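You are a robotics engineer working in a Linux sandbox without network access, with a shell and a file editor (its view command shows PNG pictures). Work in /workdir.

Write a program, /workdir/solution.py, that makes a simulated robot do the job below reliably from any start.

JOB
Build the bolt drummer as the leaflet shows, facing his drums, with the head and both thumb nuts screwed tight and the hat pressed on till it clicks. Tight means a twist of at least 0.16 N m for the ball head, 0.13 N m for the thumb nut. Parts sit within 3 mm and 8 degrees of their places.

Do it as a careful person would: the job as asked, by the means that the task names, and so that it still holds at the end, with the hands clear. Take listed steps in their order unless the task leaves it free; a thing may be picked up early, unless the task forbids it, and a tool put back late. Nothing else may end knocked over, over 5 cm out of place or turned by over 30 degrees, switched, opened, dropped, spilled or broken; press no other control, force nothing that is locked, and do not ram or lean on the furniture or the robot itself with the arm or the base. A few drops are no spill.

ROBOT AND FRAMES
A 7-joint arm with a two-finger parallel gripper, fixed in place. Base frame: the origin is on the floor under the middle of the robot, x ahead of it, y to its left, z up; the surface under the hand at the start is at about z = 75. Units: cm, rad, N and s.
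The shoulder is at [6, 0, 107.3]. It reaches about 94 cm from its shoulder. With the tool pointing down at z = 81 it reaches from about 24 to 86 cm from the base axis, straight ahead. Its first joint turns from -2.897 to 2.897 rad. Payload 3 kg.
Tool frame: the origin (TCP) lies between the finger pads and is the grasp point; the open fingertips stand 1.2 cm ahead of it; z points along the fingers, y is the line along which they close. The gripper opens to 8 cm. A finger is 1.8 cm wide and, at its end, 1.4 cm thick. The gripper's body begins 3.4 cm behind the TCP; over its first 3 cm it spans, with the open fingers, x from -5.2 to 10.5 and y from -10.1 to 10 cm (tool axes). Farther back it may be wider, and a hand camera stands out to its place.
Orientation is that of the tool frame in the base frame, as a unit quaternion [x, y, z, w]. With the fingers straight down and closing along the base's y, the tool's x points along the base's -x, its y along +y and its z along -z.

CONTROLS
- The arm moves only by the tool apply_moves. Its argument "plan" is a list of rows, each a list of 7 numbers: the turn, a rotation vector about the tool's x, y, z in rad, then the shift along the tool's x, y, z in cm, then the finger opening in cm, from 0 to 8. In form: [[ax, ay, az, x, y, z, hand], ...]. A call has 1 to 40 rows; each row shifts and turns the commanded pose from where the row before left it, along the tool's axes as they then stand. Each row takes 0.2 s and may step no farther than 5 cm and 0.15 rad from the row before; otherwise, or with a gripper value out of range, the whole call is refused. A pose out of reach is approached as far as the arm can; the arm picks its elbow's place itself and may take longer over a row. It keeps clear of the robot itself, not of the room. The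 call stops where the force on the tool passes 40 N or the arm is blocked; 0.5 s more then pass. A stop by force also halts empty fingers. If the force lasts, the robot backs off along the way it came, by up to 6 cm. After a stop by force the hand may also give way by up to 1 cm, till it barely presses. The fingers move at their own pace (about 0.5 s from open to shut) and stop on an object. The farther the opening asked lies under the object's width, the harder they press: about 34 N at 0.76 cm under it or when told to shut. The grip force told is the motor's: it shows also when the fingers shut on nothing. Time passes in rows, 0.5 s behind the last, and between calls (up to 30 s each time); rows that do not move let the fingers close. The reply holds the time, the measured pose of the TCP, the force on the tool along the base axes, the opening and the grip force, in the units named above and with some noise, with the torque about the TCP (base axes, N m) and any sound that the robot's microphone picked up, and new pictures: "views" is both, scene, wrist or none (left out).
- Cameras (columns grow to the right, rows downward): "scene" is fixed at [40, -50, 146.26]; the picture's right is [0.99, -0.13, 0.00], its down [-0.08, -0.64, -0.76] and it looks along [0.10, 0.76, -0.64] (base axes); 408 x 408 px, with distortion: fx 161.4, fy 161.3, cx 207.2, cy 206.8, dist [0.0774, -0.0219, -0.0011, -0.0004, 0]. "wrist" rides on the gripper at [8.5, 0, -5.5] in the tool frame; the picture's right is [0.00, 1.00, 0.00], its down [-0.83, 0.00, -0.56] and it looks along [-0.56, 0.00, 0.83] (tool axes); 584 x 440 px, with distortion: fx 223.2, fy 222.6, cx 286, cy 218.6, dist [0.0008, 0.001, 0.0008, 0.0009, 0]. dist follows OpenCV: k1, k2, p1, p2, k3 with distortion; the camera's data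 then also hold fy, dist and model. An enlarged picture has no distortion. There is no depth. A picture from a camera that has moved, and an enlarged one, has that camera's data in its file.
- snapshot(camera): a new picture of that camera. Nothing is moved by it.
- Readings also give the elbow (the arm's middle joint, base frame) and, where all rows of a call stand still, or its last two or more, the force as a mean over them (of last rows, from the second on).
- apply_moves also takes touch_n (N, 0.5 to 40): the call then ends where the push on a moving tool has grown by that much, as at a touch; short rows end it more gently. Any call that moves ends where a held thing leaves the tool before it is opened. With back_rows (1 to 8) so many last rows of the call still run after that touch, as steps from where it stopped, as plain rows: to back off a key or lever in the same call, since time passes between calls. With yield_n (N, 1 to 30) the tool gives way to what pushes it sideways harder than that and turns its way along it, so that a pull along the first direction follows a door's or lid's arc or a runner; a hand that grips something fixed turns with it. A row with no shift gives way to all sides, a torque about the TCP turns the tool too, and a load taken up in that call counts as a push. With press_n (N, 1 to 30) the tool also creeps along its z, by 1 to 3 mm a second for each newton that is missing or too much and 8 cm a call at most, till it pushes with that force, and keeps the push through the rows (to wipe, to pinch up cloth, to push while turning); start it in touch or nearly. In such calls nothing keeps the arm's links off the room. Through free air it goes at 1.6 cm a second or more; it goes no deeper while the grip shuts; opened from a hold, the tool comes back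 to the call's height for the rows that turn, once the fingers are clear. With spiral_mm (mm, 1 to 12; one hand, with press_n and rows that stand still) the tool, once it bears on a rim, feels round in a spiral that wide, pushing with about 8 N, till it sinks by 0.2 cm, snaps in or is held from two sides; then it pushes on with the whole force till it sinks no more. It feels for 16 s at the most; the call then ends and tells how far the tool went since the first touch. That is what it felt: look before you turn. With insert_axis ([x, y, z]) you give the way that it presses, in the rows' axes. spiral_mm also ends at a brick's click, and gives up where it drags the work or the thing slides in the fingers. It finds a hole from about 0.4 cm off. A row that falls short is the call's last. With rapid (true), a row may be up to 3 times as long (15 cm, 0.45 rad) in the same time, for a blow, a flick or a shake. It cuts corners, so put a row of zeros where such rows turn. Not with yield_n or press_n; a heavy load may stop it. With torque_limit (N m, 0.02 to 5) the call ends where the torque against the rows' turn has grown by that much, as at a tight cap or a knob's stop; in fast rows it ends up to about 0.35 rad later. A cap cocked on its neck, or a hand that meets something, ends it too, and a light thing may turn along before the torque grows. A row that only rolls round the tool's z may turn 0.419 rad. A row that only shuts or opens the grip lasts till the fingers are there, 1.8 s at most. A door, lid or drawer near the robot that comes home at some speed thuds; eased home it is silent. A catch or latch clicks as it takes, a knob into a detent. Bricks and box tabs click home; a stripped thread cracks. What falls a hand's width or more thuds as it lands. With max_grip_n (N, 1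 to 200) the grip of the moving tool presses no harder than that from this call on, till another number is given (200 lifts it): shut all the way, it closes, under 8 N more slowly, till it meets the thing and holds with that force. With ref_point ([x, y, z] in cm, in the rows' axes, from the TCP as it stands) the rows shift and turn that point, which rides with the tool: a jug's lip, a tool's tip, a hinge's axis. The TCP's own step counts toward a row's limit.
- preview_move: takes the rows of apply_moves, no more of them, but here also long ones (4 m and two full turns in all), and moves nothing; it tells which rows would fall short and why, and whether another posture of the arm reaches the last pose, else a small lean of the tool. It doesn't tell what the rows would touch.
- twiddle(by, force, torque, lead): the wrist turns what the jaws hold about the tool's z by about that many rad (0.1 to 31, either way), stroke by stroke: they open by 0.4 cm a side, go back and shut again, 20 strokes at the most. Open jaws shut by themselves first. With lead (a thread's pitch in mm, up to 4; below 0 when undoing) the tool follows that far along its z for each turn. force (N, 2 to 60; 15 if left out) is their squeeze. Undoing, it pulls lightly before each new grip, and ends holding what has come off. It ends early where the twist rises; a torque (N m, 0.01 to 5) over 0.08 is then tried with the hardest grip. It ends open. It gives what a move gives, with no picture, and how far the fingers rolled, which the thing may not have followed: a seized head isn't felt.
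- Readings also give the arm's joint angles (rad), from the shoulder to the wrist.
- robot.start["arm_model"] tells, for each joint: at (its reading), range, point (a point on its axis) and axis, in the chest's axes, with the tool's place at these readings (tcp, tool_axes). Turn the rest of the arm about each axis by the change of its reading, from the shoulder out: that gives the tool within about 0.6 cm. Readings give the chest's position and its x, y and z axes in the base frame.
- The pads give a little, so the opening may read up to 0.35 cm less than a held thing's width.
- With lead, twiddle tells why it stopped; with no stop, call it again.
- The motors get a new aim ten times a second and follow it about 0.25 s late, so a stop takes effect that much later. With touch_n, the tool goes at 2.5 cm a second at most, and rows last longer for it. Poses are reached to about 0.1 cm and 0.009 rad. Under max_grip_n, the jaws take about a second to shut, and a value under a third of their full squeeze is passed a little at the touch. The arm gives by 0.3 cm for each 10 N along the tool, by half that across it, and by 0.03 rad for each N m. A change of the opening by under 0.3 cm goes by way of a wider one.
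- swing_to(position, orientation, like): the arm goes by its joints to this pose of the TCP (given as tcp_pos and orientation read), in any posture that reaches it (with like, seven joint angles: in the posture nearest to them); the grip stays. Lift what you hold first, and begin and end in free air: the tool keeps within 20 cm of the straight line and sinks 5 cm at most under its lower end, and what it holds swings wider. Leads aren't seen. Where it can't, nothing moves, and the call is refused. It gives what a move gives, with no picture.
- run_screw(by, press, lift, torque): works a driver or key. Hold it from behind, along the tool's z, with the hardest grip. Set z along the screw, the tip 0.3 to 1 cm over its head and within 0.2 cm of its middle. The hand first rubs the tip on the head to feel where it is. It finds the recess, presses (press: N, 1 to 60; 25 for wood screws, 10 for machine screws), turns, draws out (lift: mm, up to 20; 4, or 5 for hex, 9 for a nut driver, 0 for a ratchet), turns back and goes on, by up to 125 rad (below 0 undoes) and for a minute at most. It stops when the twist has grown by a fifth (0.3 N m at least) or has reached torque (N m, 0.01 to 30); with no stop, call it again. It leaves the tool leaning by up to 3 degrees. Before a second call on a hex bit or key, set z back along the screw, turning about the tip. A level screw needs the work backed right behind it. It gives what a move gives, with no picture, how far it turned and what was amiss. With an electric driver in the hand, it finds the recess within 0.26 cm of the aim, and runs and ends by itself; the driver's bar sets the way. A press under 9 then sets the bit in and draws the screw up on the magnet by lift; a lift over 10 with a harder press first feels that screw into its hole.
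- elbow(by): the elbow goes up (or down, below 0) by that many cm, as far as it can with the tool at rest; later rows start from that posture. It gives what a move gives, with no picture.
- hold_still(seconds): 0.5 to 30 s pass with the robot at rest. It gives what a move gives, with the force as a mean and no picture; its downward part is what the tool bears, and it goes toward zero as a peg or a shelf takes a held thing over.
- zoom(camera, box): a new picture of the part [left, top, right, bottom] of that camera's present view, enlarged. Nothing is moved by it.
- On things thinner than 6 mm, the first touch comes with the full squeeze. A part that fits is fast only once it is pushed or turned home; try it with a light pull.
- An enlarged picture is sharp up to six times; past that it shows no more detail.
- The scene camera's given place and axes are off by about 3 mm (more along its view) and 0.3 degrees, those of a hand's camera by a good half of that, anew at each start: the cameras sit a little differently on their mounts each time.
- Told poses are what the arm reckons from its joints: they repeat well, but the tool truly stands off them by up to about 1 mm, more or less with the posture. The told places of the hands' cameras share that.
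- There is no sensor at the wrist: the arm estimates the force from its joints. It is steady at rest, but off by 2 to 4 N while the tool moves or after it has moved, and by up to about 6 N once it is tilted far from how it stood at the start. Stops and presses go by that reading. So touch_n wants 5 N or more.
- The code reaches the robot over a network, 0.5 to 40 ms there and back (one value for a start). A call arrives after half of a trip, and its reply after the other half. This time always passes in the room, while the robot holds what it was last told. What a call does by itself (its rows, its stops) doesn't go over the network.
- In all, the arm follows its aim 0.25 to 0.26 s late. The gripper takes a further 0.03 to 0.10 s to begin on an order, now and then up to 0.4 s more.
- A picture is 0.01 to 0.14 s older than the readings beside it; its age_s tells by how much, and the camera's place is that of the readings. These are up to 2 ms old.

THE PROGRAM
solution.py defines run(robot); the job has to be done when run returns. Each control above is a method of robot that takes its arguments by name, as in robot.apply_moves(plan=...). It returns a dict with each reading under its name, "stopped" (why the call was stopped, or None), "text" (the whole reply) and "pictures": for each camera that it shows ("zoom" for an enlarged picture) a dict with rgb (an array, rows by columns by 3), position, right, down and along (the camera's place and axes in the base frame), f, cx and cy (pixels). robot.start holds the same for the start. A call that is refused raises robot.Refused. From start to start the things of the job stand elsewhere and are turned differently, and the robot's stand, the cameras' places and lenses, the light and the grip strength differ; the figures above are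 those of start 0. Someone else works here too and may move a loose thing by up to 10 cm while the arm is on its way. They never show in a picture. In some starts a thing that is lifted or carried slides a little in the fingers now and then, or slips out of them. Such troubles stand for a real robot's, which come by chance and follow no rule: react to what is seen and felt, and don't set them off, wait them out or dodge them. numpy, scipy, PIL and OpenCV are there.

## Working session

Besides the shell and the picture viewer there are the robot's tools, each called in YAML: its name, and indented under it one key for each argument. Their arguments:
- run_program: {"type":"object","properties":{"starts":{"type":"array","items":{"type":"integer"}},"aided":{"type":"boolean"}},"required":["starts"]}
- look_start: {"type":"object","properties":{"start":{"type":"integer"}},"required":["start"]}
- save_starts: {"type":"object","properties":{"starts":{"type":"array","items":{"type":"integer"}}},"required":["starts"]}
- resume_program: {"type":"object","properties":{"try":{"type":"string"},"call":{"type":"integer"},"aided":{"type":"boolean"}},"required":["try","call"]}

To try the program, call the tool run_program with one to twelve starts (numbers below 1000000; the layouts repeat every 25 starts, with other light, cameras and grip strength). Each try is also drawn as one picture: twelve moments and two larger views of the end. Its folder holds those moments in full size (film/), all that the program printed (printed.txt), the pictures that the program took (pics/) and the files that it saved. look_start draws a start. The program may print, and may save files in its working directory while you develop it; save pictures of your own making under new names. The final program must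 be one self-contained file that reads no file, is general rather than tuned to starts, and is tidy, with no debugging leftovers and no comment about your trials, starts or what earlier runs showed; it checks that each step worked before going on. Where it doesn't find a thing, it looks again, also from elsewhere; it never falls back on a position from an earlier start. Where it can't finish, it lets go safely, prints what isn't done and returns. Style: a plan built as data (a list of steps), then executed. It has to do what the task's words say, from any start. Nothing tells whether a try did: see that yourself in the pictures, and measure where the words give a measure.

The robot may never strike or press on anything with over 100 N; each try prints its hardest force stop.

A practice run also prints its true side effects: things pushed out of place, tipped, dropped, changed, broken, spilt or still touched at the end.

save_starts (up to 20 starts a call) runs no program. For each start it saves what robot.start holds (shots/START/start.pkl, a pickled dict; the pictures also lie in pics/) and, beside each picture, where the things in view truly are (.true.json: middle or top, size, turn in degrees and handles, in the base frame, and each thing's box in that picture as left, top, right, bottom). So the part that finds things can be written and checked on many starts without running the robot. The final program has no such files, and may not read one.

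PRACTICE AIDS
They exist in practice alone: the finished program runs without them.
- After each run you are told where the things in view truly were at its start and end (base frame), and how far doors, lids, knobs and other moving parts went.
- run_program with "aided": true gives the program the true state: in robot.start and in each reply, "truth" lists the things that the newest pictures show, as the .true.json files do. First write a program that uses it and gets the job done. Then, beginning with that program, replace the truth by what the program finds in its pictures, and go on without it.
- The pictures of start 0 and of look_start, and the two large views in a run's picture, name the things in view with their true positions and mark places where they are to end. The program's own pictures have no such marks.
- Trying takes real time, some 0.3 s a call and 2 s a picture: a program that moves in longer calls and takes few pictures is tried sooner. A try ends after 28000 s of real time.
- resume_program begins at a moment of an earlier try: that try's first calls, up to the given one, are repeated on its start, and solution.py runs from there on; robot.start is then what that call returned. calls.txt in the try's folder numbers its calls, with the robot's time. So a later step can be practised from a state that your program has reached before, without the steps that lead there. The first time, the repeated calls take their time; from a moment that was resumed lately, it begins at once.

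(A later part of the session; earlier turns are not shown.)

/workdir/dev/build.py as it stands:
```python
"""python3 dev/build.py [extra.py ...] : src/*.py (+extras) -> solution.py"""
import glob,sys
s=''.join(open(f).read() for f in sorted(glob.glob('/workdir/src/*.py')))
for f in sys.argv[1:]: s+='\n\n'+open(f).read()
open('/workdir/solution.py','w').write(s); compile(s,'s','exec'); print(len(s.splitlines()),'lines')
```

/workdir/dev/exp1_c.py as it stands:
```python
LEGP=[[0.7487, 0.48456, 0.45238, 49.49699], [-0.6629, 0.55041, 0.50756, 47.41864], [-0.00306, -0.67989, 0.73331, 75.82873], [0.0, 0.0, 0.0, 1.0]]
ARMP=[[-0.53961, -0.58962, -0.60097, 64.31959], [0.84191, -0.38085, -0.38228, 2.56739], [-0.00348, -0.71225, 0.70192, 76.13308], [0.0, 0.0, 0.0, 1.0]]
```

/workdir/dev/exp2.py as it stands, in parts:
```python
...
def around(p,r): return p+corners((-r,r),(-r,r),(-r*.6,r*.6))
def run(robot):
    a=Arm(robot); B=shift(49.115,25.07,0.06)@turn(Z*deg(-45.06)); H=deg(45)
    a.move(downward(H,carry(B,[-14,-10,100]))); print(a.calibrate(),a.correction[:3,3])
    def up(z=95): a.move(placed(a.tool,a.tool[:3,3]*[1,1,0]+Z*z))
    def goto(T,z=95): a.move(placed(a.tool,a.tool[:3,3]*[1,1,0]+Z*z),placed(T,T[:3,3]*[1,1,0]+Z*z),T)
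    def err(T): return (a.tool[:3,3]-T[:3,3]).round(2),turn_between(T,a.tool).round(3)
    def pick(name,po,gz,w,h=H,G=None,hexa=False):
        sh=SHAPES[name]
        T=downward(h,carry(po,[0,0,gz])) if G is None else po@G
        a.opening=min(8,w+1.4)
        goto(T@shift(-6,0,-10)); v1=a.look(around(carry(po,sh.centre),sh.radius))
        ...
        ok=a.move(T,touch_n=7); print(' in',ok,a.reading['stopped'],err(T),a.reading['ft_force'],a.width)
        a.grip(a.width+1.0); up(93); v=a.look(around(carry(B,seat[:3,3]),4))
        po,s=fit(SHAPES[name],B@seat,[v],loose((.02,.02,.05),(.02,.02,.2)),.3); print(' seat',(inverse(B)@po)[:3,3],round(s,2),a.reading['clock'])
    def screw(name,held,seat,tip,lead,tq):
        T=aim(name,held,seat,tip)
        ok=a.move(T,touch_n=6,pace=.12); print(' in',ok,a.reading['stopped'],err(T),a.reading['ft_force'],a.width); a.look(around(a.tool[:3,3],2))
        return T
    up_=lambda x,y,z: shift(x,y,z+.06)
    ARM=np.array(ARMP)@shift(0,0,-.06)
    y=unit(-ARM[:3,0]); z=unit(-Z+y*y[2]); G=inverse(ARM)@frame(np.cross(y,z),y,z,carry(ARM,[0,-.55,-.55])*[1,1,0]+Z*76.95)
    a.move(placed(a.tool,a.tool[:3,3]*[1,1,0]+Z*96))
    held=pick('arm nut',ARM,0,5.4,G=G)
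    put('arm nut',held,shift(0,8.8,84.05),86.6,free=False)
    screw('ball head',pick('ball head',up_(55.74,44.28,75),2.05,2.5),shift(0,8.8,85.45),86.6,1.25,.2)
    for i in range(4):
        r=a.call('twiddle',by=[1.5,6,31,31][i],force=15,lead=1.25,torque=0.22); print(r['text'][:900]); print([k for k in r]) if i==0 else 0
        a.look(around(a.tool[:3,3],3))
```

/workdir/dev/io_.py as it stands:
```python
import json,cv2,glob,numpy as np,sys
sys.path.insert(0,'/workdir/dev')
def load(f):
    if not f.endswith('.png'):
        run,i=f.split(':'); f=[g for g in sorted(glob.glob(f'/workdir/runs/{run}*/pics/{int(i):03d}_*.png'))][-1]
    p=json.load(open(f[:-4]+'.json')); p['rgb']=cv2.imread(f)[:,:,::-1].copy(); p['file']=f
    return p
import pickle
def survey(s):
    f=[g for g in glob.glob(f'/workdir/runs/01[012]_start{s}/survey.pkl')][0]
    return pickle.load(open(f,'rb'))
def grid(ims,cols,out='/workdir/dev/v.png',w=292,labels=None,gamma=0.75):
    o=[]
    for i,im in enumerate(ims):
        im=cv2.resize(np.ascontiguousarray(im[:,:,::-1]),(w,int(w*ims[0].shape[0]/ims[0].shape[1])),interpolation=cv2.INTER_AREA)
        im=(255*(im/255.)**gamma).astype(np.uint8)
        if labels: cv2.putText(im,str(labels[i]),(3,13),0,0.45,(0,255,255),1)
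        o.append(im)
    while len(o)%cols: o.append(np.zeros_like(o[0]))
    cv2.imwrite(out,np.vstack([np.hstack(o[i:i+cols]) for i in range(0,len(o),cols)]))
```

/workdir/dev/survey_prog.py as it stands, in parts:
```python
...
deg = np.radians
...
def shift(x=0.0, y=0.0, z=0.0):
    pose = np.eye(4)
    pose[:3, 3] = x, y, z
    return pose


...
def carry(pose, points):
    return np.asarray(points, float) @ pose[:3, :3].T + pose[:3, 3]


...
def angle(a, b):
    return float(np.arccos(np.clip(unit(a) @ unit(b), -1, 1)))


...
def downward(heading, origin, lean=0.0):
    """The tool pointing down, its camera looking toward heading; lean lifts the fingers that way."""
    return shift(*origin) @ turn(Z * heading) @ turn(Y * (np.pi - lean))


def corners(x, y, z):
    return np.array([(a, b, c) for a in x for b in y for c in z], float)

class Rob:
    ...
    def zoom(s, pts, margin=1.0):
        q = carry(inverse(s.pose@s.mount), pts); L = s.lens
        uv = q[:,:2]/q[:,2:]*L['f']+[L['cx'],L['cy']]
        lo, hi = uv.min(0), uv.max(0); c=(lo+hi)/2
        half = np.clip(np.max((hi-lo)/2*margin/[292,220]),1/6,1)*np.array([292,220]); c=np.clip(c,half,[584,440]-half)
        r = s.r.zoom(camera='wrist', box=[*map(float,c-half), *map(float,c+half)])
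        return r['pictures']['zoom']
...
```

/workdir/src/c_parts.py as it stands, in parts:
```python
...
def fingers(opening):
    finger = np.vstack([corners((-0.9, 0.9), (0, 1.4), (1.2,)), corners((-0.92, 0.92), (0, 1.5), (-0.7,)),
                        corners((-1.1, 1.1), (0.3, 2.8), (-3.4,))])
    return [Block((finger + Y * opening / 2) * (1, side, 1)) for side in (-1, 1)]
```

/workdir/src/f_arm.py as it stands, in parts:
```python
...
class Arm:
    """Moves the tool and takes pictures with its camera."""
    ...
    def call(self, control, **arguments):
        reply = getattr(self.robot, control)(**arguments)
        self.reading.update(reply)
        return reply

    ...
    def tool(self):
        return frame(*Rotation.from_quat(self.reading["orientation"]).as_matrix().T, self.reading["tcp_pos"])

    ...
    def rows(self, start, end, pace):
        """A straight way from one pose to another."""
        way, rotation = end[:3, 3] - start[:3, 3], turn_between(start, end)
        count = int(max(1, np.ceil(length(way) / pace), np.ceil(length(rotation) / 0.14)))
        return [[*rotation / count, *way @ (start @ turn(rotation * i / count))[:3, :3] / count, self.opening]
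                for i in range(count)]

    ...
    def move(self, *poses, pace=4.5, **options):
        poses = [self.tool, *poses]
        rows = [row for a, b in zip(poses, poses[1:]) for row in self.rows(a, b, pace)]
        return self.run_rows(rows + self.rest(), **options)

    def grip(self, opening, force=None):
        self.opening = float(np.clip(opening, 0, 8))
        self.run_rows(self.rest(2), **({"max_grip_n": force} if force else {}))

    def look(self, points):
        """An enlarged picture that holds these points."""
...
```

```bash
cd /workdir && head -14 runs/015_start1/printed.txt; ls runs/015_start1/pics | grep png | tr '\n' ' '; cat > dev/rp.py <<'E'
"""rp.py RUN first last cols [w] : montage of a run's pictures (rotated 180)"""
import sys,glob,cv2; sys.path.insert(0,'/workdir/dev')
from io_ import grid
run=sys.argv[1]; fs=sorted(glob.glob(f'/workdir/runs/{run}*/pics/*.png'))
ids=[]
for t in sys.argv[2].split(','):
    a=t.split('-'); ids+=list(range(int(a[0]),int(a[-1])+1))
fs=[f for f in fs if int(f.split('/')[-1].split('_')[0]) in ids and 'scene' not in f]
grid([cv2.resize(cv2.imread(f)[::-1,::-1,::-1],(584,443)) for f in fs],int(sys.argv[3]),w=int(sys.argv[4]) if len(sys.argv)>4 else 380,labels=[f.split('/')[-1][:-4] for f in fs])
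E
python3 dev/rp.py 015 0-200 4
```

```text
True [ 0.153 -0.169 -0.459]
PICK arm nut moved [0.039 0.024 0.03 ] 0.56
 err (array([ 0.02, -0.04,  0.1 ]), array([-0.005,  0.002, -0.002])) (array([-0.01,  0.03, -0.02]), array([-0.005,  0.002, -0.002])) True
 width 5.47 17.5 [-0.3, -0.3, -0.2]
 held shift [ 0.067 -0.04   0.026] [-0.016 -0.002 -0.003] 0.4
 plinth [-0.021 -0.023 -0.027] 0.5
 err (array([ 0.03,  0.03, -0.01]), array([0.001, 0.005, 0.001]))
 in True None (array([0.17, 0.04, 2.15]), array([-0.007,  0.006, -0.006])) [-0.7, -1.4, 2.2] 5.47
 seat [-0.029  8.795 83.828] 0.31 195.9
PICK ball head moved [-0.041 -0.03  -0.019] 0.33
 err (array([ 0.19, -9.52, 14.65]), array([-0.021, -0.607, -0.013])) (array([ 0.07, -9.53, 17.5 ]), array([-0.021, -0.607, -0.013])) True
 width 0.0 22.1 [0.3, -1.5, 0.8]
 held shift [-0.055  0.004 -0.   ] [ 0.009 -0.007 -0.   ] 0.08
 plinth [ 0.013  0.028 -0.039] 0.33
174_wrist.png 176_zoom.png 177_zoom.png 181_zoom.png 183_zoom.png 189_zoom.png 191_zoom.png 196_zoom.png 198_zoom.png 200_zoom.png 206_zoom.png 208_zoom.png 212_zoom.png 214_zoom.png 216_zoom.png 218_zoom.png 220_zoom.png 
```

View /workdir/dev/v.png

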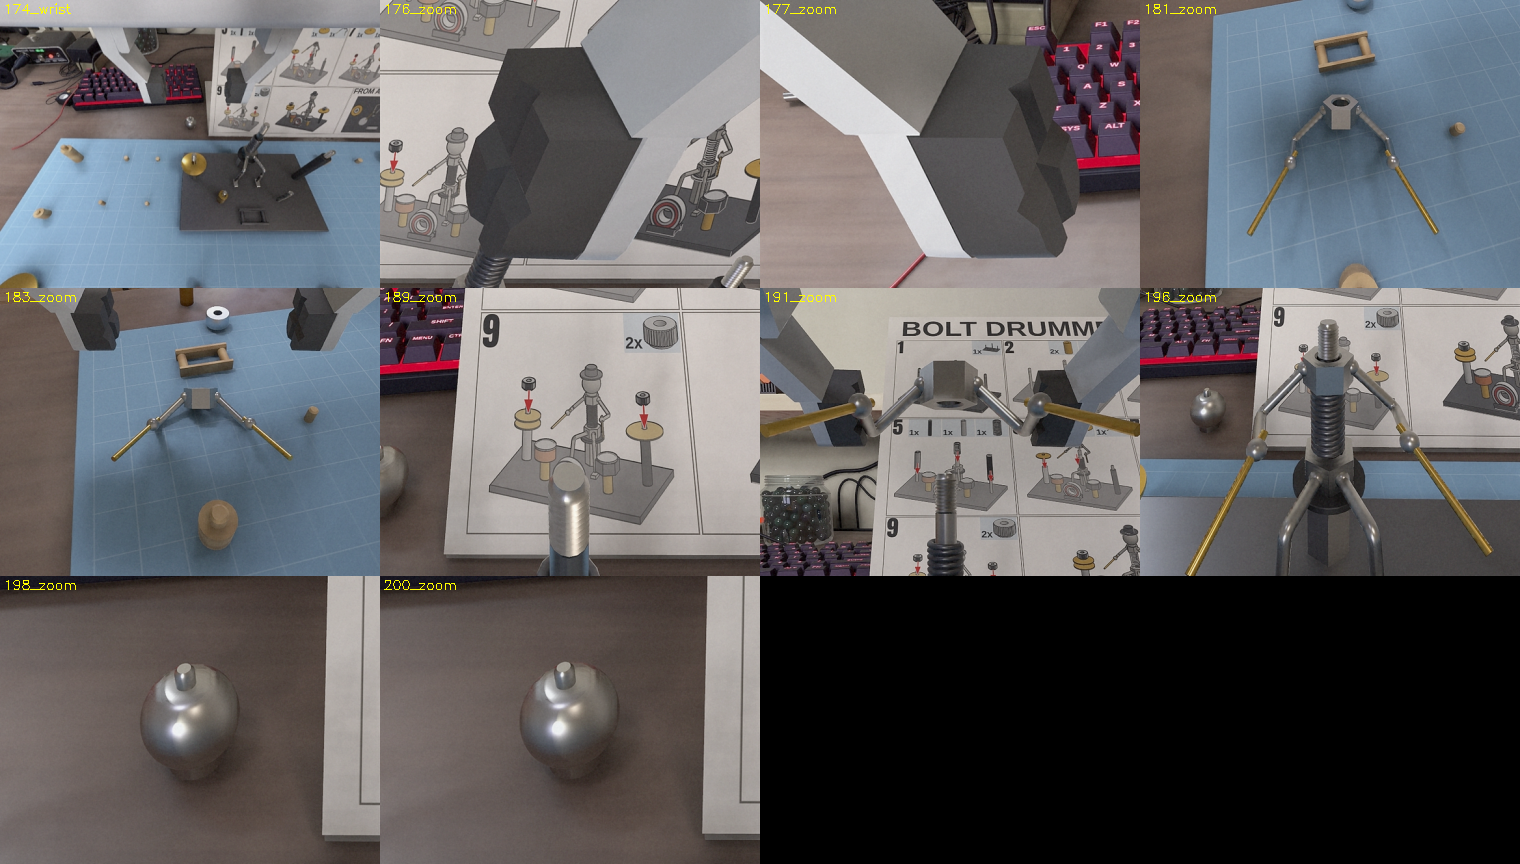

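```bash
cd /workdir && python3 - <<'E'
import pickle,numpy as np
d=pickle.load(open('shots/1/start.pkl','rb'))
m=d['arm_model']
print(m)
print(d['joint angles'],d['elbow'],d['tcp_pos'])
for s in range(25):
    d=pickle.load(open(f'shots/{s}/start.pkl','rb')); print(s,d['chest position'],d['joint angles'],end=';')
E
```

```text
{'at': [0.8971, -0.00332, 0.01152, 2.24868, 0.0, 0.8964, 0.90879], 'range': [[-2.86234, 2.86234], [-1.72788, 1.72788], [-2.86234, 2.86234], [0.10472, 3.03687], [-2.86234, 2.86234], [-0.57596, 3.12414], [-3.64774, 2.07694]], 'point': [[6.0, 0.0, 0.0], [6.0, 0.0, 0.0], [5.93, -0.08, 31.6], [11.01, 6.42, 31.63], [32.61, 34.14, 14.09], [32.61, 34.14, 14.09], [38.02, 41.08, 3.38]], 'axis': [[0.0, 0.0, 1.0], [-0.7815, 0.6238, 0.0], [-0.0021, -0.0026, 1.0], [-0.7886, 0.6149, 0.0], [0.4802, 0.6159, -0.6246], [-0.7886, 0.6149, 0.0], [-0.0002, -0.0002, -1.0]], 'slides': [False, False, False, False, False, False, False], 'tcp': [38.02, 41.07, -6.62], 'tool_axes': [[-1.0, 0.0003, 0.0002], [0.0003, 1.0, -0.0002], [-0.0002, -0.0002, -1.0]]}
[0.897, -0.003, 0.012, 2.248, 0.0, 0.897, 0.909] [11.01, 6.41, 138.89] [38.03, 41.07, 100.68]
0 [0.0, -0.01, 107.29] [1.389, -0.086, 0.002, 2.36, 0.0, 0.869, 1.391];1 [-0.01, 0.01, 107.3] [0.897, -0.003, 0.012, 2.248, 0.0, 0.897, 0.909];2 [-0.01, -0.02, 107.3] [0.375, -0.628, -0.003, 2.618, -0.007, 1.148, 0.368];3 [0.01, 0.01, 107.3] [-0.166, -0.478, -0.45, 2.613, -0.244, 0.979, -0.433];4 [0.01, 0.01, 107.29] [1.307, -0.358, 0.017, 2.361, 0.007, 1.136, 1.319];5 [0.02, 0.01, 107.3] [1.244, -0.147, 0.257, 2.222, 0.042, 1.061, 1.477];6 [-0.01, -0.0, 107.29] [1.051, -0.503, 0.639, 2.548, 0.34, 1.031, 1.449];7 [0.01, -0.01, 107.3] [1.302, -0.393, 0.141, 2.484, 0.063, 1.047, 1.401];8 [-0.01, -0.01, 107.3] [0.592, -0.482, 0.002, 2.527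, 0.0, 1.096, 0.593];9 [0.01, -0.01, 107.28] [-0.047, -0.269, -0.086, 2.566, -0.031, 0.843, -0.11];10 [-0.01, 0.0, 107.3] [0.536, -0.168, 0.03, 2.218, 0.005, 1.091, 0.562];11 [0.02, -0.03, 107.3] [0.241, -0.271, 0.017, 2.555, 0.005, 0.855, 0.255];12 [0.0, -0.0, 107.31] [0.429, -0.229, 0.005, 2.354, 0.002, 1.016, 0.435];13 [0.01, 0.01, 107.29] [0.403, -0.499, 0.035, 2.594, 0.019, 1.047, 0.424];14 [0.02, -0.01, 107.29] [1.082, -0.11, -0.002, 2.368, -0.002, 0.883, 1.08];15 [-0.0, -0.01, 107.3] [0.195, -0.361, 0.007, 2.463, 0.007, 1.038, 0.204];16 [-0.02, -0.01, 107.3] [0.852, -0.265, 0.726, 2.215, 0.194, 1.134, 1.477];17 [0.0, 0.0, 107.3] [1.258, -0.017, 0.009, 2.152, 0.0, 1.007, 1.267];18 [-0.01, 0.01, 107.28] [0.539, -0.267, 0.003, 2.529, 0.002, 0.88, 0.541];19 [-0.01, -0.01, 107.29] [0.094, -0.454, -0.822, 2.423, -0.375, 1.07, -0.489];20 [-0.04, -0.02, 107.29] [0.784, -0.309, 0.002, 2.417, 0.0, 1.033, 0.785];21 [-0.0, 0.01, 107.31] [0.421, -0.354, 1.236, 2.236, 0.386, 1.059, 1.44];22 [0.01, 0.0, 107.3] [0.984, -0.072, 0.007, 2.142, 0.0, 1.07, 0.99];23 [0.0, 0.0, 107.3] [0.597, -0.164, 0.0, 2.307, 0.0, 0.998, 0.597];24 [0.0, 0.0, 107.28] [1.674, 0.072, 0.0, 2.135, 0.0, 0.934, 1.674];
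```

```bash
cd /workdir && grep -n "195.9" runs/015_start1/calls.txt
python3 - <<'E'
s=open('dev/exp2.py').read()
a=s.index("    ARM=np.array(ARMP)")
s=s[:a]+'''    def tw(**k):
        z=a.tool[2,3]; r=a.call('twiddle',**k); print('TW',k,'|',r['stopped'],'| rolled',r['fingers rolled'],r['strokes'],'dz',round(a.tool[2,3]-z,2),'z',a.tool[2,3],r['ft_force'],r['ft_torque'],r['grip_width'],r['joint angles'][6],r['clock'],r['text'].split('strokes')[-1]); a.opening=a.width
    screw('ball head',pick('ball head',up_(55.74,44.28,75),2.05,2.5),shift(0,8.8,85.45),86.6,1.25,.2)
    for i in range(5):
        tw(by=[1.5,6,31,31,6][i],force=15,lead=1.25,torque=0.22)
        a.look(around(a.tool[:3,3]-Z,4))
'''
s=s.replace("a.move(downward(H,carry(B,[-14,-10,100])))","T=downward(H,carry(B,[-14,-10,100])); a.opening=8; a.move(shift(0,0,8)@a.tool); r=a.call('swing_to',position=T[:3,3].tolist(),orientation=Rotation.from_matrix(T[:3,:3]).as_quat().tolist(),like=[.9,0,0,2.3,0,.9,0]); print(r['joint angles'],r['stopped'])")
open('dev/exp3.py','w').write(s)
E
python3 dev/build.py dev/exp1_c.py dev/exp3.py
```

```text
166:166 195.9 s apply_moves
167:167 195.9 s zoom
678 lines
```

resume_program:
  try: "015_start1"
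  call: 166

```text
start 1: the program ran to its end; ended at 381 s after 29 calls; force stops 1, the hardest at 40 N; side effects: none; picture: runs/016_start1/film.png
truly, at the start (base frame, cm): long nut middle [41.9, 57.1, 76.5], turned 117.0 degrees; leg nut middle [48.4, 46.1, 76.2], turned -41.0 degrees; coil spring middle [68.3, 14.1, 77.1], turned 100.0 degrees; arm nut middle [65.8, 3.5, 77.6], turned 123.0 degrees; steel sleeve middle [61.2, 8.1, 77.9], turned -45.0 degrees; small cymbal middle [29.3, 46.3, 76.9], turned -45.0 degrees; felt washer middle [38.9, 25.5, 76.8], turned -45.0 degrees; tall sleeve middle [35.7, 42.1, 78.9], turned -45.0 degrees; large cymbal middle [24.7, 38.9, 76.9], turned -45.0 degrees; brass sleeve middle [31.1, 17.9, 76.2], turned 49.0 degrees; brass sleeve middle [54.0, -5.4, 76.2], turned -165.0 degrees; copper drum middle [40.9, 18.6, 76.4], turned 76.0 degrees; six-sided drum middle [28.4, 28.1, 76.4], turned 0.0 degrees; ball bearing middle [35.6, 11.4, 77.0], turned -111.0 degrees; ball head middle [55.8, 44.3, 76.5], turned 19.0 degrees; steel hat middle [43.6, 10.5, 76.2], turned 50.0 degrees
truly, at the end (base frame, cm): long nut middle [55.3, 31.4, 78.1], turned 135.0 degrees; wide washer middle [55.3, 31.4, 79.7], turned -47.0 degrees; leg nut middle [54.2, 30.4, 79.0], turned -47.0 degrees; coil spring middle [55.3, 31.5, 82.6], turned 97.0 degrees; arm nut middle [53.8, 29.9, 83.7], turned -45.0 degrees; steel sleeve middle [47.9, 35.6, 78.9], turned -45.0 degrees; small cymbal middle [48.0, 35.6, 81.1], turned -45.0 degrees; tall sleeve middle [59.6, 24.0, 79.9], turned -45.0 degrees; large cymbal middle [24.8, 38.9, 76.9], turned -45.0 degrees; brass sleeve middle [48.3, 30.2, 77.8], turned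 49.0 degrees; copper drum middle [48.7, 13.8, 76.4], turned 72.0 degrees; six-sided drum middle [28.4, 28.1, 76.4], turned 0.0 degrees; ball bearing middle [35.6, 11.4, 77.0], turned -111.0 degrees; ball head middle [55.3, 31.4, 86.7], turned -11.0 degrees; steel plinth middle [52.6, 28.7, 81.1], turned -45.0 degrees; blue project board middle [49.1, 25.1, 77.3], turned -45.0 degrees
truly, parts that move: space key slides from 0 (shut) to 4 (open) mm: -0 at the start, -0 to -0 on the way, -0 at the end; menu key slides from 0 (shut) to 4 (open) mm: -0 at the start, -0 to -0 on the way, -0 at the end; right control key slides from 0 (shut) to 4 (open) mm: -0 at the start, -0 to -0 on the way, -0 at the end; function key slides from 0 (shut) to 4 (open) mm: -0 at the start, -0 to -0 on the way, -0 at the end
[0.831, -0.41, -0.012, 2.691, -0.009, 0.862, 0.038] None
True [ 0.149 -0.168 -0.477]
PICK ball head moved [ 0.023  0.021 -0.042] 0.32
 err (array([0.07, 0.03, 0.03]), array([0.006, 0.   , 0.001])) (array([ 0.03,  0.04, -0.03]), array([-0.001,  0.002,  0.001])) True
 width 2.42 17.1 [-1.0, -1.1, 1.8]
 held shift [-0.026  0.013 -0.044] [ 0.021 -0.025  0.   ] 0.62
 plinth [-0.007  0.023 -0.001] 0.32
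 err (array([-0.01, -0.03,  0.03]), array([-0.003,  0.003, -0.001]))
 in False stopped in row 15: the force on the tool changed by as much as was asked; the commanded pose now lies on the row's line, as far along as the tool got (array([0.04, 0.01, 0.24]), array([-0.004,  0.003, -0.001])) [-1.1, -0.1, 0.8] 2.4
TW {'by': 1.5, 'force': 15, 'lead': 1.25, 'torque': 0.22} | None | rolled 1.501 2 dz -0.01 z 87.71 [-0.9, -0.4, 0.6] [-0.03, -0.16, -0.03] 3.81 1.196 224.1 : 2
TW {'by': 6, 'force': 15, 'lead': 1.25, 'torque': 0.22} | None | rolled 6.004 3 dz 0.02 z 87.73 [-0.6, 0.0, 0.5] [0.0, -0.13, -0.06] 3.79 0.932 251.9 : 3
TW {'by': 31, 'force': 15, 'lead': 1.25, 'torque': 0.22} | None | rolled 17.104 6 dz -0.23 z 87.5 [-0.1, -0.5, 2.2] [-0.05, -0.11, 0.04] 3.74 2.07 314.2 : 6
TW {'by': 31, 'force': 15, 'lead': 1.25, 'torque': 0.22} | the twist at the wrist rose to the torque asked for | rolled 3.683 4 dz 0.03 z 87.53 [0.2, 0.1, 0.7] [-0.01, -0.01, -0.09] 3.64 -0.237 349.1 : 4
stopped: the twist at the wrist rose to the torque asked for
TW {'by': 6, 'force': 15, 'lead': 1.25, 'torque': 0.22} | None | rolled 6.004 4 dz 0.02 z 87.55 [-0.1, -0.2, -1.6] [-0.01, -0.2, 0.03] 3.75 -0.436 381.2 : 4
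```

```bash
cd /workdir && python3 dev/rp.py 016 0-999 4 440; tail -12 runs/016_start1/calls.txt
```

```text
184 217.5 s apply_moves
185 217.5 s zoom
186 224.1 s twiddle
187 224.1 s zoom
188 251.9 s twiddle
189 251.9 s zoom
190 314.2 s twiddle
191 314.2 s zoom
192 349.1 s twiddle
193 349.1 s zoom
194 381.2 s twiddle
195 381.2 s zoom
```

View /workdir/dev/v.png

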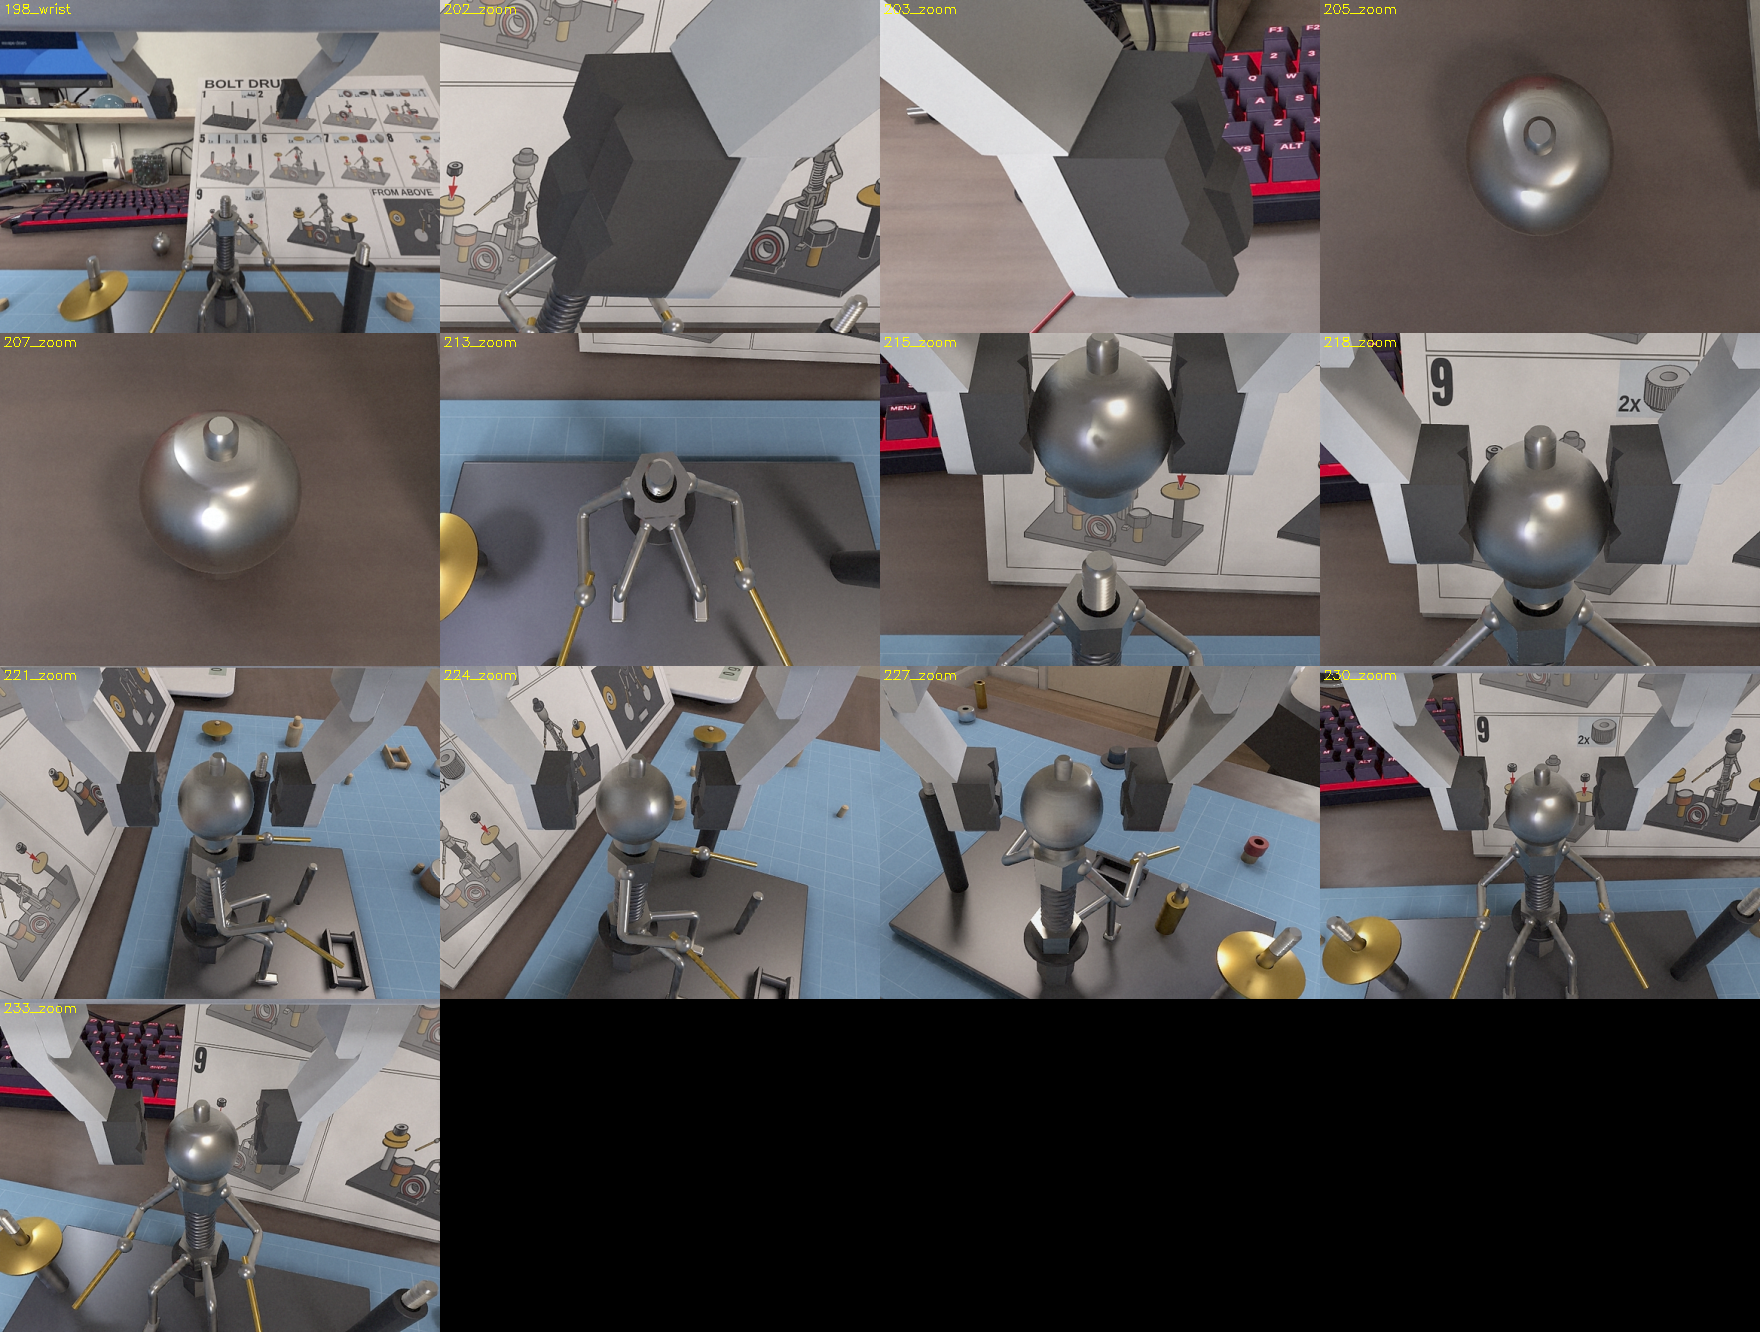

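```bash
cd /workdir && cat > dev/exp4.py <<'E'
np.set_printoptions(precision=3,suppress=True,linewidth=150)
def run(robot):
    a=Arm(robot); a.opening=3.6; T=downward(deg(45)+.8,a.tool[:3,3]); a.move(T); T0=T
    def extra(r): return {k:v for k,v in r.items() if k not in ('stopped','text','clock','tcp_pos','orientation','ft_force','mean force','ft_torque','grip_width','gripper_force','joint angles','elbow','chest position','chest axes','stops so far','pictures')}
    def st(tag,r): print(tag,'q7',r['joint angles'][6],'tq',r['ft_torque'][2],'F',r['ft_force'],'z',r['tcp_pos'][2],'w',r['grip_width'],r['gripper_force'],(r['stopped'] or '')[:60],extra(r),r['clock'])
    for i in range(20):
        a.grip(0,force=200)
        r=a.call('apply_moves',plan=[[0,0,.1,0,0,.002,0]]*16,torque_limit=0.1); st(f'stroke{i}',r)
        if r['stopped']: break
        a.grip(3.3); T0=shift(0,0,-.032)@T0; a.move(T0)
    for i in range(24):
        r=a.call('apply_moves',plan=[[0,0,.03,0,0,0,0]]+[[0]*7]*2); st(f'step{i}',r)
        if extra(r): break
    a.grip(3.3); st('open',a.reading); a.look(carry(a.tool,corners((-3,3),(-3,3),(0,4))))
E
python3 dev/build.py dev/exp4.py
```

```text
630 lines
```

resume_program:
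  try: "016_start1"
  call: 188

```text
start 1: the program ran to its end; ended at 269 s after 11 calls; force stops 1, the hardest at 40 N; side effects: none; picture: runs/017_start1/film.png
truly, at the start (base frame, cm): long nut middle [41.9, 57.1, 76.5], turned 117.0 degrees; leg nut middle [48.4, 46.1, 76.2], turned -41.0 degrees; coil spring middle [68.3, 14.1, 77.1], turned 100.0 degrees; arm nut middle [65.8, 3.5, 77.6], turned 123.0 degrees; steel sleeve middle [61.2, 8.1, 77.9], turned -45.0 degrees; small cymbal middle [29.3, 46.3, 76.9], turned -45.0 degrees; felt washer middle [38.9, 25.5, 76.8], turned -45.0 degrees; tall sleeve middle [35.7, 42.1, 78.9], turned -45.0 degrees; large cymbal middle [24.7, 38.9, 76.9], turned -45.0 degrees; brass sleeve middle [31.1, 17.9, 76.2], turned 49.0 degrees; brass sleeve middle [54.0, -5.4, 76.2], turned -165.0 degrees; copper drum middle [40.9, 18.6, 76.4], turned 76.0 degrees; six-sided drum middle [28.4, 28.1, 76.4], turned 0.0 degrees; ball bearing middle [35.6, 11.4, 77.0], turned -111.0 degrees; ball head middle [55.8, 44.3, 76.5], turned 19.0 degrees; steel hat middle [43.6, 10.5, 76.2], turned 50.0 degrees
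truly, at the end (base frame, cm): long nut middle [55.3, 31.3, 78.1], turned 135.0 degrees; wide washer middle [55.4, 31.3, 79.8], turned -45.0 degrees; leg nut middle [54.3, 30.2, 79.0], turned -45.0 degrees; coil spring middle [55.3, 31.3, 82.6], turned 100.0 degrees; arm nut middle [53.9, 29.6, 83.7], turned -41.0 degrees; steel sleeve middle [48.0, 35.6, 78.9], turned -46.0 degrees; small cymbal middle [48.0, 35.6, 81.1], turned -46.0 degrees; felt washer middle [38.9, 25.5, 76.8], turned -45.0 degrees; tall sleeve middle [59.6, 23.9, 79.9], turned -45.0 degrees; large cymbal middle [24.7, 38.9, 76.9], turned -45.0 degrees; brass sleeve middle [48.3, 30.2, 77.8], turned 48.0 degrees; copper drum middle [48.7, 13.8, 76.4], turned 72.0 degrees; six-sided drum middle [28.3, 28.1, 76.4], turned 0.0 degrees; ball bearing middle [35.6, 11.4, 77.0], turned -111.0 degrees; ball head middle [55.4, 31.3, 87.0], turned -160.0 degrees; steel plinth middle [52.7, 28.6, 81.1], turned -45.0 degrees
truly, parts that move: menu key slides from 0 (shut) to 4 (open) mm: -0 at the start, -0 to -0 on the way, -0 at the end; right control key slides from 0 (shut) to 4 (open) mm: -0 at the start, -0 to -0 on the way, -0 at the end; function key slides from 0 (shut) to 4 (open) mm: -0 at the start, -0 to -0 on the way, -0 at the end
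stroke0 q7 0.522 tq -0.07 F [4.2, -1.5, 0.0] z 87.72 w 2.31 37.5  {"joints allow a turn about the tool's z of": [2.094, -4.887]} 260.4
stroke1 q7 -0.745 tq 0.09 F [1.2, 0.7, 1.3] z 87.76 w 2.37 37.0 stopped in row 4: the torque grew by the amount asked; the c {"joints allow a turn about the tool's z of": [3.491, -3.491], 'stopped in row 4': 'the torque grew by the amount asked; the commanded pose is now the measured one'} 266.9
step0 q7 -0.721 tq 0.14 F [-0.9, 0.8, 0.9] z 87.76 w 2.37 36.8  {"joints allow a turn about the tool's z of": [3.491, -3.491]} 268.0
open q7 -0.723 tq 0.13 F [-0.7, 0.8, 0.5] z 87.76 w 3.27 0.0  {'fingers rolled': 6.004, 'strokes': 3, 'arm_model': {'at': [0.8971, -0.00332, 0.01152, 2.24868, 0.0, 0.8964, 0.90879], 'range': [[-2.86234, 2.86234], [-1.72788, 1.72788], [-2.86234, 2.86234], [0.10472, 3.03687], [-2.86234, 2.86234], [-0.57596, 3.12414], [-3.64774, 2.07694]], 'point': [[6.0, 0.0, 0.0], [6.0, 0.0, 0.0], [5.93, -0.08, 31.6], [11.01, 6.42, 31.63], [32.61, 34.14, 14.09], [32.61, 34.14, 14.09], [38.02, 41.08, 3.38]], 'axis': [[0.0, 0.0, 1.0], [-0.7815, 0.6238, 0.0], [-0.0021, -0.0026, 1.0], [-0.7886, 0.6149, 0.0], [0.4802, 0.6159, -0.6246], [-0.7886, 0.6149, 0.0], [-0.0002, -0.0002, -1.0]], 'slides': [False, False, False, False, False, False, False], 'tcp': [38.02, 41.07, -6.62], 'tool_axes': [[-1.0, 0.0003, 0.0002], [0.0003, 1.0, -0.0002], [-0.0002, -0.0002, -1.0]]}, 'taken': '', "joints allow a turn about the tool's z of": [3.491, -3.491], 'stopped in row 4': 'the torque grew by the amount asked; the commanded pose is now the measured one'} 269.3
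```

```bash
cd /workdir && python3 - <<'E'
s=open('dev/exp4.py').read()
s=s.replace("if k not in (","if 'joints allow' not in k and 'stopped in' not in k and k not in ('arm_model','taken','strokes','fingers rolled',")
s=s.replace("""        r=a.call('apply_moves',plan=[[0,0,.1,0,0,.002,0]]*16,torque_limit=0.1); st(f'stroke{i}',r)""","""        t0=a.reading['ft_torque'][2]; t1=a.call('apply_moves',plan=[[0,0,.05,0,0,.002,0]])['ft_torque'][2]
        r=a.call('apply_moves',plan=[[0,0,.1,0,0,.002,0]]*15,torque_limit=0.14); st(f'stroke{i} {t0} {t1}',r)""")
s=s.replace("""F',r['ft_force'],""","""F',r['ft_force'][2],""").replace(",r['gripper_force']","").replace("[:60]","[:30]")
open('dev/exp4.py','w').write(s)
E
python3 dev/build.py dev/exp4.py
```

```text
631 lines
```

resume_program:
  try: "016_start1"
  call: 188

```text
start 1: the program ran to its end; ended at 297 s after 36 calls; force stops 0; side effects: none; picture: runs/018_start1/film.png
truly, at the start (base frame, cm): long nut middle [41.9, 57.1, 76.5], turned 117.0 degrees; leg nut middle [48.4, 46.1, 76.2], turned -41.0 degrees; coil spring middle [68.3, 14.1, 77.1], turned 100.0 degrees; arm nut middle [65.8, 3.5, 77.6], turned 123.0 degrees; steel sleeve middle [61.2, 8.1, 77.9], turned -45.0 degrees; small cymbal middle [29.3, 46.3, 76.9], turned -45.0 degrees; felt washer middle [38.9, 25.5, 76.8], turned -45.0 degrees; tall sleeve middle [35.7, 42.1, 78.9], turned -45.0 degrees; large cymbal middle [24.7, 38.9, 76.9], turned -45.0 degrees; brass sleeve middle [31.1, 17.9, 76.2], turned 49.0 degrees; brass sleeve middle [54.0, -5.4, 76.2], turned -165.0 degrees; copper drum middle [40.9, 18.6, 76.4], turned 76.0 degrees; six-sided drum middle [28.4, 28.1, 76.4], turned 0.0 degrees; ball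 bearing middle [35.6, 11.4, 77.0], turned -111.0 degrees; ball head middle [55.8, 44.3, 76.5], turned 19.0 degrees; steel hat middle [43.6, 10.5, 76.2], turned 50.0 degrees
truly, at the end (base frame, cm): long nut middle [55.3, 31.3, 78.1], turned 135.0 degrees; wide washer middle [55.4, 31.3, 79.8], turned -45.0 degrees; leg nut middle [54.3, 30.2, 79.0], turned -45.0 degrees; coil spring middle [55.3, 31.3, 82.6], turned 100.0 degrees; arm nut middle [53.9, 29.6, 83.7], turned -41.0 degrees; steel sleeve middle [48.0, 35.6, 78.9], turned -46.0 degrees; small cymbal middle [48.0, 35.6, 81.1], turned -46.0 degrees; small cymbal middle [75.6, 12.7, 76.9], turned -45.0 degrees; tall sleeve middle [59.6, 23.9, 79.9], turned -45.0 degrees; large cymbal middle [24.7, 38.9, 76.9], turned -45.0 degrees; brass sleeve middle [48.3, 30.2, 77.8], turned 48.0 degrees; copper drum middle [48.7, 13.8, 76.4], turned 72.0 degrees; six-sided drum middle [28.3, 28.1, 76.4], turned 0.0 degrees; ball bearing middle [35.6, 11.4, 77.0], turned -111.0 degrees; ball head middle [55.4, 31.3, 87.0], turned 145.0 degrees; steel plinth middle [52.7, 28.6, 81.1], turned -45.0 degrees
stroke0 0.13 0.07 q7 0.482 tq -0.05 F 0.9 z 87.73 w 2.31  {} 261.3
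stroke1 0.01 0.02 q7 -0.445 tq -0.01 F -2.6 z 87.75 w 2.38 stopped in row 7: the torque g {} 269.1
step0 q7 -0.421 tq -0.08 F -0.3 z 87.75 w 2.38  {} 270.2
step1 q7 -0.393 tq -0.02 F -1.7 z 87.75 w 2.38  {} 271.3
step2 q7 -0.363 tq -0.06 F -1.3 z 87.74 w 2.38  {} 272.4
step3 q7 -0.333 tq -0.03 F -1.3 z 87.74 w 2.38  {} 273.5
step4 q7 -0.305 tq -0.02 F -1.8 z 87.74 w 2.38  {} 274.6
step5 q7 -0.279 tq -0.02 F -0.3 z 87.74 w 2.38  {} 275.7
step6 q7 -0.251 tq 0.04 F -0.9 z 87.74 w 2.38  {} 276.8
step7 q7 -0.225 tq 0.12 F -0.4 z 87.74 w 2.38  {} 277.9
step8 q7 -0.195 tq 0.15 F -0.4 z 87.74 w 2.38  {} 279.0
step9 q7 -0.168 tq 0.14 F -0.5 z 87.74 w 2.38  {} 280.1
step10 q7 -0.138 tq 0.05 F -0.4 z 87.74 w 2.38  {} 281.2
step11 q7 -0.113 tq -0.08 F -0.6 z 87.74 w 2.38  {} 282.3
step12 q7 -0.084 tq -0.09 F -0.5 z 87.74 w 2.38  {} 283.4
step13 q7 -0.056 tq -0.01 F 0.0 z 87.74 w 2.38  {} 284.5
step14 q7 -0.03 tq -0.07 F -1.2 z 87.74 w 2.38  {} 285.6
step15 q7 0.0 tq -0.14 F 0.0 z 87.74 w 2.38  {} 286.7
step16 q7 0.031 tq -0.13 F -0.1 z 87.74 w 2.38  {} 287.8
step17 q7 0.054 tq -0.15 F 1.0 z 87.74 w 2.38  {} 288.9
step18 q7 0.086 tq -0.11 F 0.1 z 87.74 w 2.38  {} 290.0
step19 q7 0.115 tq -0.11 F -0.3 z 87.73 w 2.38  {} 291.1
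step20 q7 0.14 tq 0.06 F -2.4 z 87.73 w 2.38  {} 292.2
step21 q7 0.168 tq -0.02 F -0.9 z 87.73 w 2.38  {} 293.3
step22 q7 0.197 tq -0.04 F 0.0 z 87.73 w 2.38  {} 294.4
step23 q7 0.222 tq -0.03 F 0.8 z 87.73 w 2.38  {} 295.5
open q7 0.222 tq -0.03 F 0.8 z 87.73 w 3.29  {} 296.8
```

```bash
cd /workdir && python3 - <<'E'
s=open('dev/exp4.py').read()
a=s.index("    for i in range(20):")
s=s[:a]+'''    for i,f in enumerate([10]*13+[14,14,20,20,28,28,200,200]):
        a.grip(0,force=f); out=[a.reading['ft_torque'][2]]; ex=[]
        for k in range(8):
            r=a.call('apply_moves',plan=[[0,0,.2,0,0,.004,0]]); out.append(r['ft_torque'][2]); ex+=[extra(r)] if extra(r) else []
        print(i,f,r['gripper_force'],out,round(np.mean(out[2:]),3),r['tcp_pos'][2],r['ft_force'],ex)
        a.grip(3.3); T0=shift(0,0,-.032*(i<11))@T0; a.move(T0)
    a.look(carry(a.tool,corners((-3,3),(-3,3),(0,4))))
'''
open('dev/exp4.py','w').write(s)
E
python3 dev/build.py dev/exp4.py
```

```text
628 lines
```

resume_program:
  try: "016_start1"
  call: 188

```text
start 1: the program ran to its end; ended at 495 s after 234 calls; force stops 0; side effects: none; picture: runs/019_start1/film.png
truly, at the start (base frame, cm): long nut middle [41.9, 57.1, 76.5], turned 117.0 degrees; leg nut middle [48.4, 46.1, 76.2], turned -41.0 degrees; coil spring middle [68.3, 14.1, 77.1], turned 100.0 degrees; arm nut middle [65.8, 3.5, 77.6], turned 123.0 degrees; steel sleeve middle [61.2, 8.1, 77.9], turned -45.0 degrees; small cymbal middle [29.3, 46.3, 76.9], turned -45.0 degrees; felt washer middle [38.9, 25.5, 76.8], turned -45.0 degrees; tall sleeve middle [35.7, 42.1, 78.9], turned -45.0 degrees; large cymbal middle [24.7, 38.9, 76.9], turned -45.0 degrees; brass sleeve middle [31.1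, 17.9, 76.2], turned 49.0 degrees; brass sleeve middle [54.0, -5.4, 76.2], turned -165.0 degrees; copper drum middle [40.9, 18.6, 76.4], turned 76.0 degrees; six-sided drum middle [28.4, 28.1, 76.4], turned 0.0 degrees; ball bearing middle [35.6, 11.4, 77.0], turned -111.0 degrees; ball head middle [55.8, 44.3, 76.5], turned 19.0 degrees; steel hat middle [43.6, 10.5, 76.2], turned 50.0 degrees
truly, at the end (base frame, cm): long nut middle [55.3, 31.4, 78.1], turned 134.0 degrees; wide washer middle [55.3, 31.4, 79.7], turned -50.0 degrees; leg nut middle [54.1, 30.4, 79.0], turned -52.0 degrees; coil spring middle [55.3, 31.4, 82.6], turned 91.0 degrees; arm nut middle [53.5, 30.1, 83.7], turned -53.0 degrees; steel sleeve middle [47.9, 35.6, 78.9], turned -45.0 degrees; small cymbal middle [48.0, 35.6, 81.1], turned -46.0 degrees; felt washer middle [38.9, 25.5, 76.8], turned -45.0 degrees; tall sleeve middle [59.6, 24.0, 79.9], turned -45.0 degrees; large cymbal middle [24.7, 38.9, 76.9], turned -45.0 degrees; brass sleeve middle [48.2, 30.2, 77.8], turned 49.0 degrees; copper drum middle [48.7, 13.8, 76.4], turned 72.0 degrees; six-sided drum middle [28.3, 28.1, 76.4], turned 0.0 degrees; ball bearing middle [35.6, 11.4, 77.0], turned -111.0 degrees; ball head middle [55.3, 31.4, 86.7], turned -29.0 degrees; steel plinth middle [52.6, 28.7, 81.1], turned -45.0 degrees
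0 10 9.0 [0.11, -0.01, -0.04, -0.03, -0.03, -0.1, -0.04, 0.01, 0.08] -0.021 87.73 [0.2, -3.8, -0.1] []
1 10 9.4 [0.0, -0.16, -0.03, 0.09, 0.09, 0.0, 0.02, -0.05, 0.0] 0.017 87.72 [2.4, -2.3, -1.2] []
2 10 8.0 [0.12, -0.1, -0.11, -0.08, -0.06, -0.08, 0.14, -0.06, -0.04] -0.041 87.63 [3.4, -2.8, -1.6] []
3 10 9.8 [0.07, 0.15, -0.01, -0.02, -0.16, -0.08, -0.08, -0.14, -0.03] -0.074 87.62 [2.2, -1.2, -1.4] []
4 10 6.4 [0.07, 0.14, 0.03, -0.05, 0.09, 0.08, 0.01, 0.02, 0.0] 0.026 87.62 [-0.6, -1.3, -0.1] []
5 10 10.2 [0.01, -0.14, -0.18, -0.07, 0.02, -0.09, -0.02, 0.12, 0.04] -0.026 87.52 [-0.4, -0.9, -0.2] []
6 10 8.3 [-0.12, -0.04, 0.01, -0.01, -0.1, -0.06, -0.06, 0.13, 0.04] -0.007 87.52 [-1.0, -0.5, 0.4] []
7 10 10.7 [-0.17, 0.01, 0.01, 0.03, -0.05, -0.17, -0.04, 0.0, -0.03] -0.036 87.55 [-1.9, -1.5, 0.3] []
8 10 8.0 [-0.07, 0.01, 0.0, -0.12, -0.08, -0.05, 0.03, 0.04, 0.2] 0.003 87.38 [-0.3, 0.3, -3.2] []
9 10 10.3 [-0.16, 0.05, 0.04, -0.11, -0.09, -0.1, -0.13, -0.04, 0.03] -0.057 87.38 [1.3, 0.5, -0.6] []
10 10 7.6 [-0.08, -0.06, 0.06, 0.12, -0.16, -0.04, -0.19, 0.0, -0.09] -0.043 87.43 [1.9, -0.3, 0.3] []
11 10 8.4 [0.0, 0.01, -0.12, -0.12, 0.06, 0.01, 0.14, -0.12, -0.16] -0.044 87.32 [-0.3, 0.3, 0.7] []
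12 10 6.7 [-0.03, -0.1, -0.05, -0.04, -0.07, -0.08, -0.02, -0.18, -0.05] -0.07 87.32 [-0.3, -0.6, -1.2] []
13 14 11.8 [0.01, -0.16, 0.05, 0.02, -0.01, -0.04, 0.13, 0.07, -0.24] -0.003 87.31 [1.8, -2.4, 0.2] []
14 14 12.3 [-0.08, 0.0, -0.05, 0.05, 0.19, 0.01, 0.03, 0.14, 0.09] 0.066 87.32 [0.0, -0.8, -2.1] []
15 20 21.0 [0.1, 0.09, 0.05, 0.27, 0.11, 0.04, 0.06, 0.18, -0.01] 0.1 87.34 [-0.8, 0.6, 1.1] []
16 20 20.4 [-0.05, 0.15, 0.15, 0.23, 0.04, 0.09, 0.05, 0.18, 0.14] 0.126 87.45 [-1.8, 0.5, 1.8] []
17 28 28.1 [-0.2, 0.08, 0.04, 0.1, 0.18, 0.09, -0.04, 0.26, 0.28] 0.13 87.45 [-1.1, 0.5, 0.9] []
18 28 28.2 [0.08, 0.32, 0.06, -0.13, 0.13, 0.16, 0.09, 0.27, 0.31] 0.127 87.45 [0.6, -0.8, 3.6] []
19 200 36.8 [-0.13, 0.07, 0.12, -0.12, 0.38, 0.14, 0.25, 0.21, 0.22] 0.171 87.45 [0.2, -1.6, 3.2] []
20 200 37.0 [0.02, 0.25, 0.26, 0.0, -0.03, 0.22, -0.08, 0.04, 0.49] 0.129 87.45 [-0.4, -1.2, 1.3] []
```

```bash
cd /workdir
cat > dev/exp5.py <<'E'
np.set_printoptions(precision=3,suppress=True,linewidth=150)
def run(robot):
    a=Arm(robot); a.opening=3.3; T0=a.tool
    def yaws():
        r=robot.zoom(camera='wrist',box=[192,130,392,280])
        return {t['name'][:4]:(t['yaw'],t['centre'][2]) for t in r['truth'] if t['name'] in('ball head','arm nut','leg nut')}
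    print(yaws())
    for i,(ang,n) in enumerate([(.3,3)]*12+[(.1,4)]*4+[(1.2,3)]*2):
        a.grip(0,force=200)
        r=a.call('apply_moves',plan=[[0,0,ang/n,0,0,.002,0]]*n); t1=r['ft_torque'][2]; snd=[l for l in r['text'].split('\n') if 'sound' in l or 'heard' in l]
        t2=a.call('apply_moves',plan=[[0.]*7]*5)['ft_torque'][2]
        a.grip(3.3); t3=a.reading['ft_torque'][2]
        a.move(T0)
        print(i,ang,'held',round(t1-t3,2),round(t2-t3,2),yaws(),snd)
E
python3 dev/build.py dev/exp5.py; sed -n 330,335p runs/019_start1/calls.txt
```

```text
630 lines
330 399.3 s apply_moves
331 400.0 s apply_moves
332 400.9 s apply_moves
333 404.0 s apply_moves
334 405.5 s apply_moves
335 406.2 s apply_moves
```

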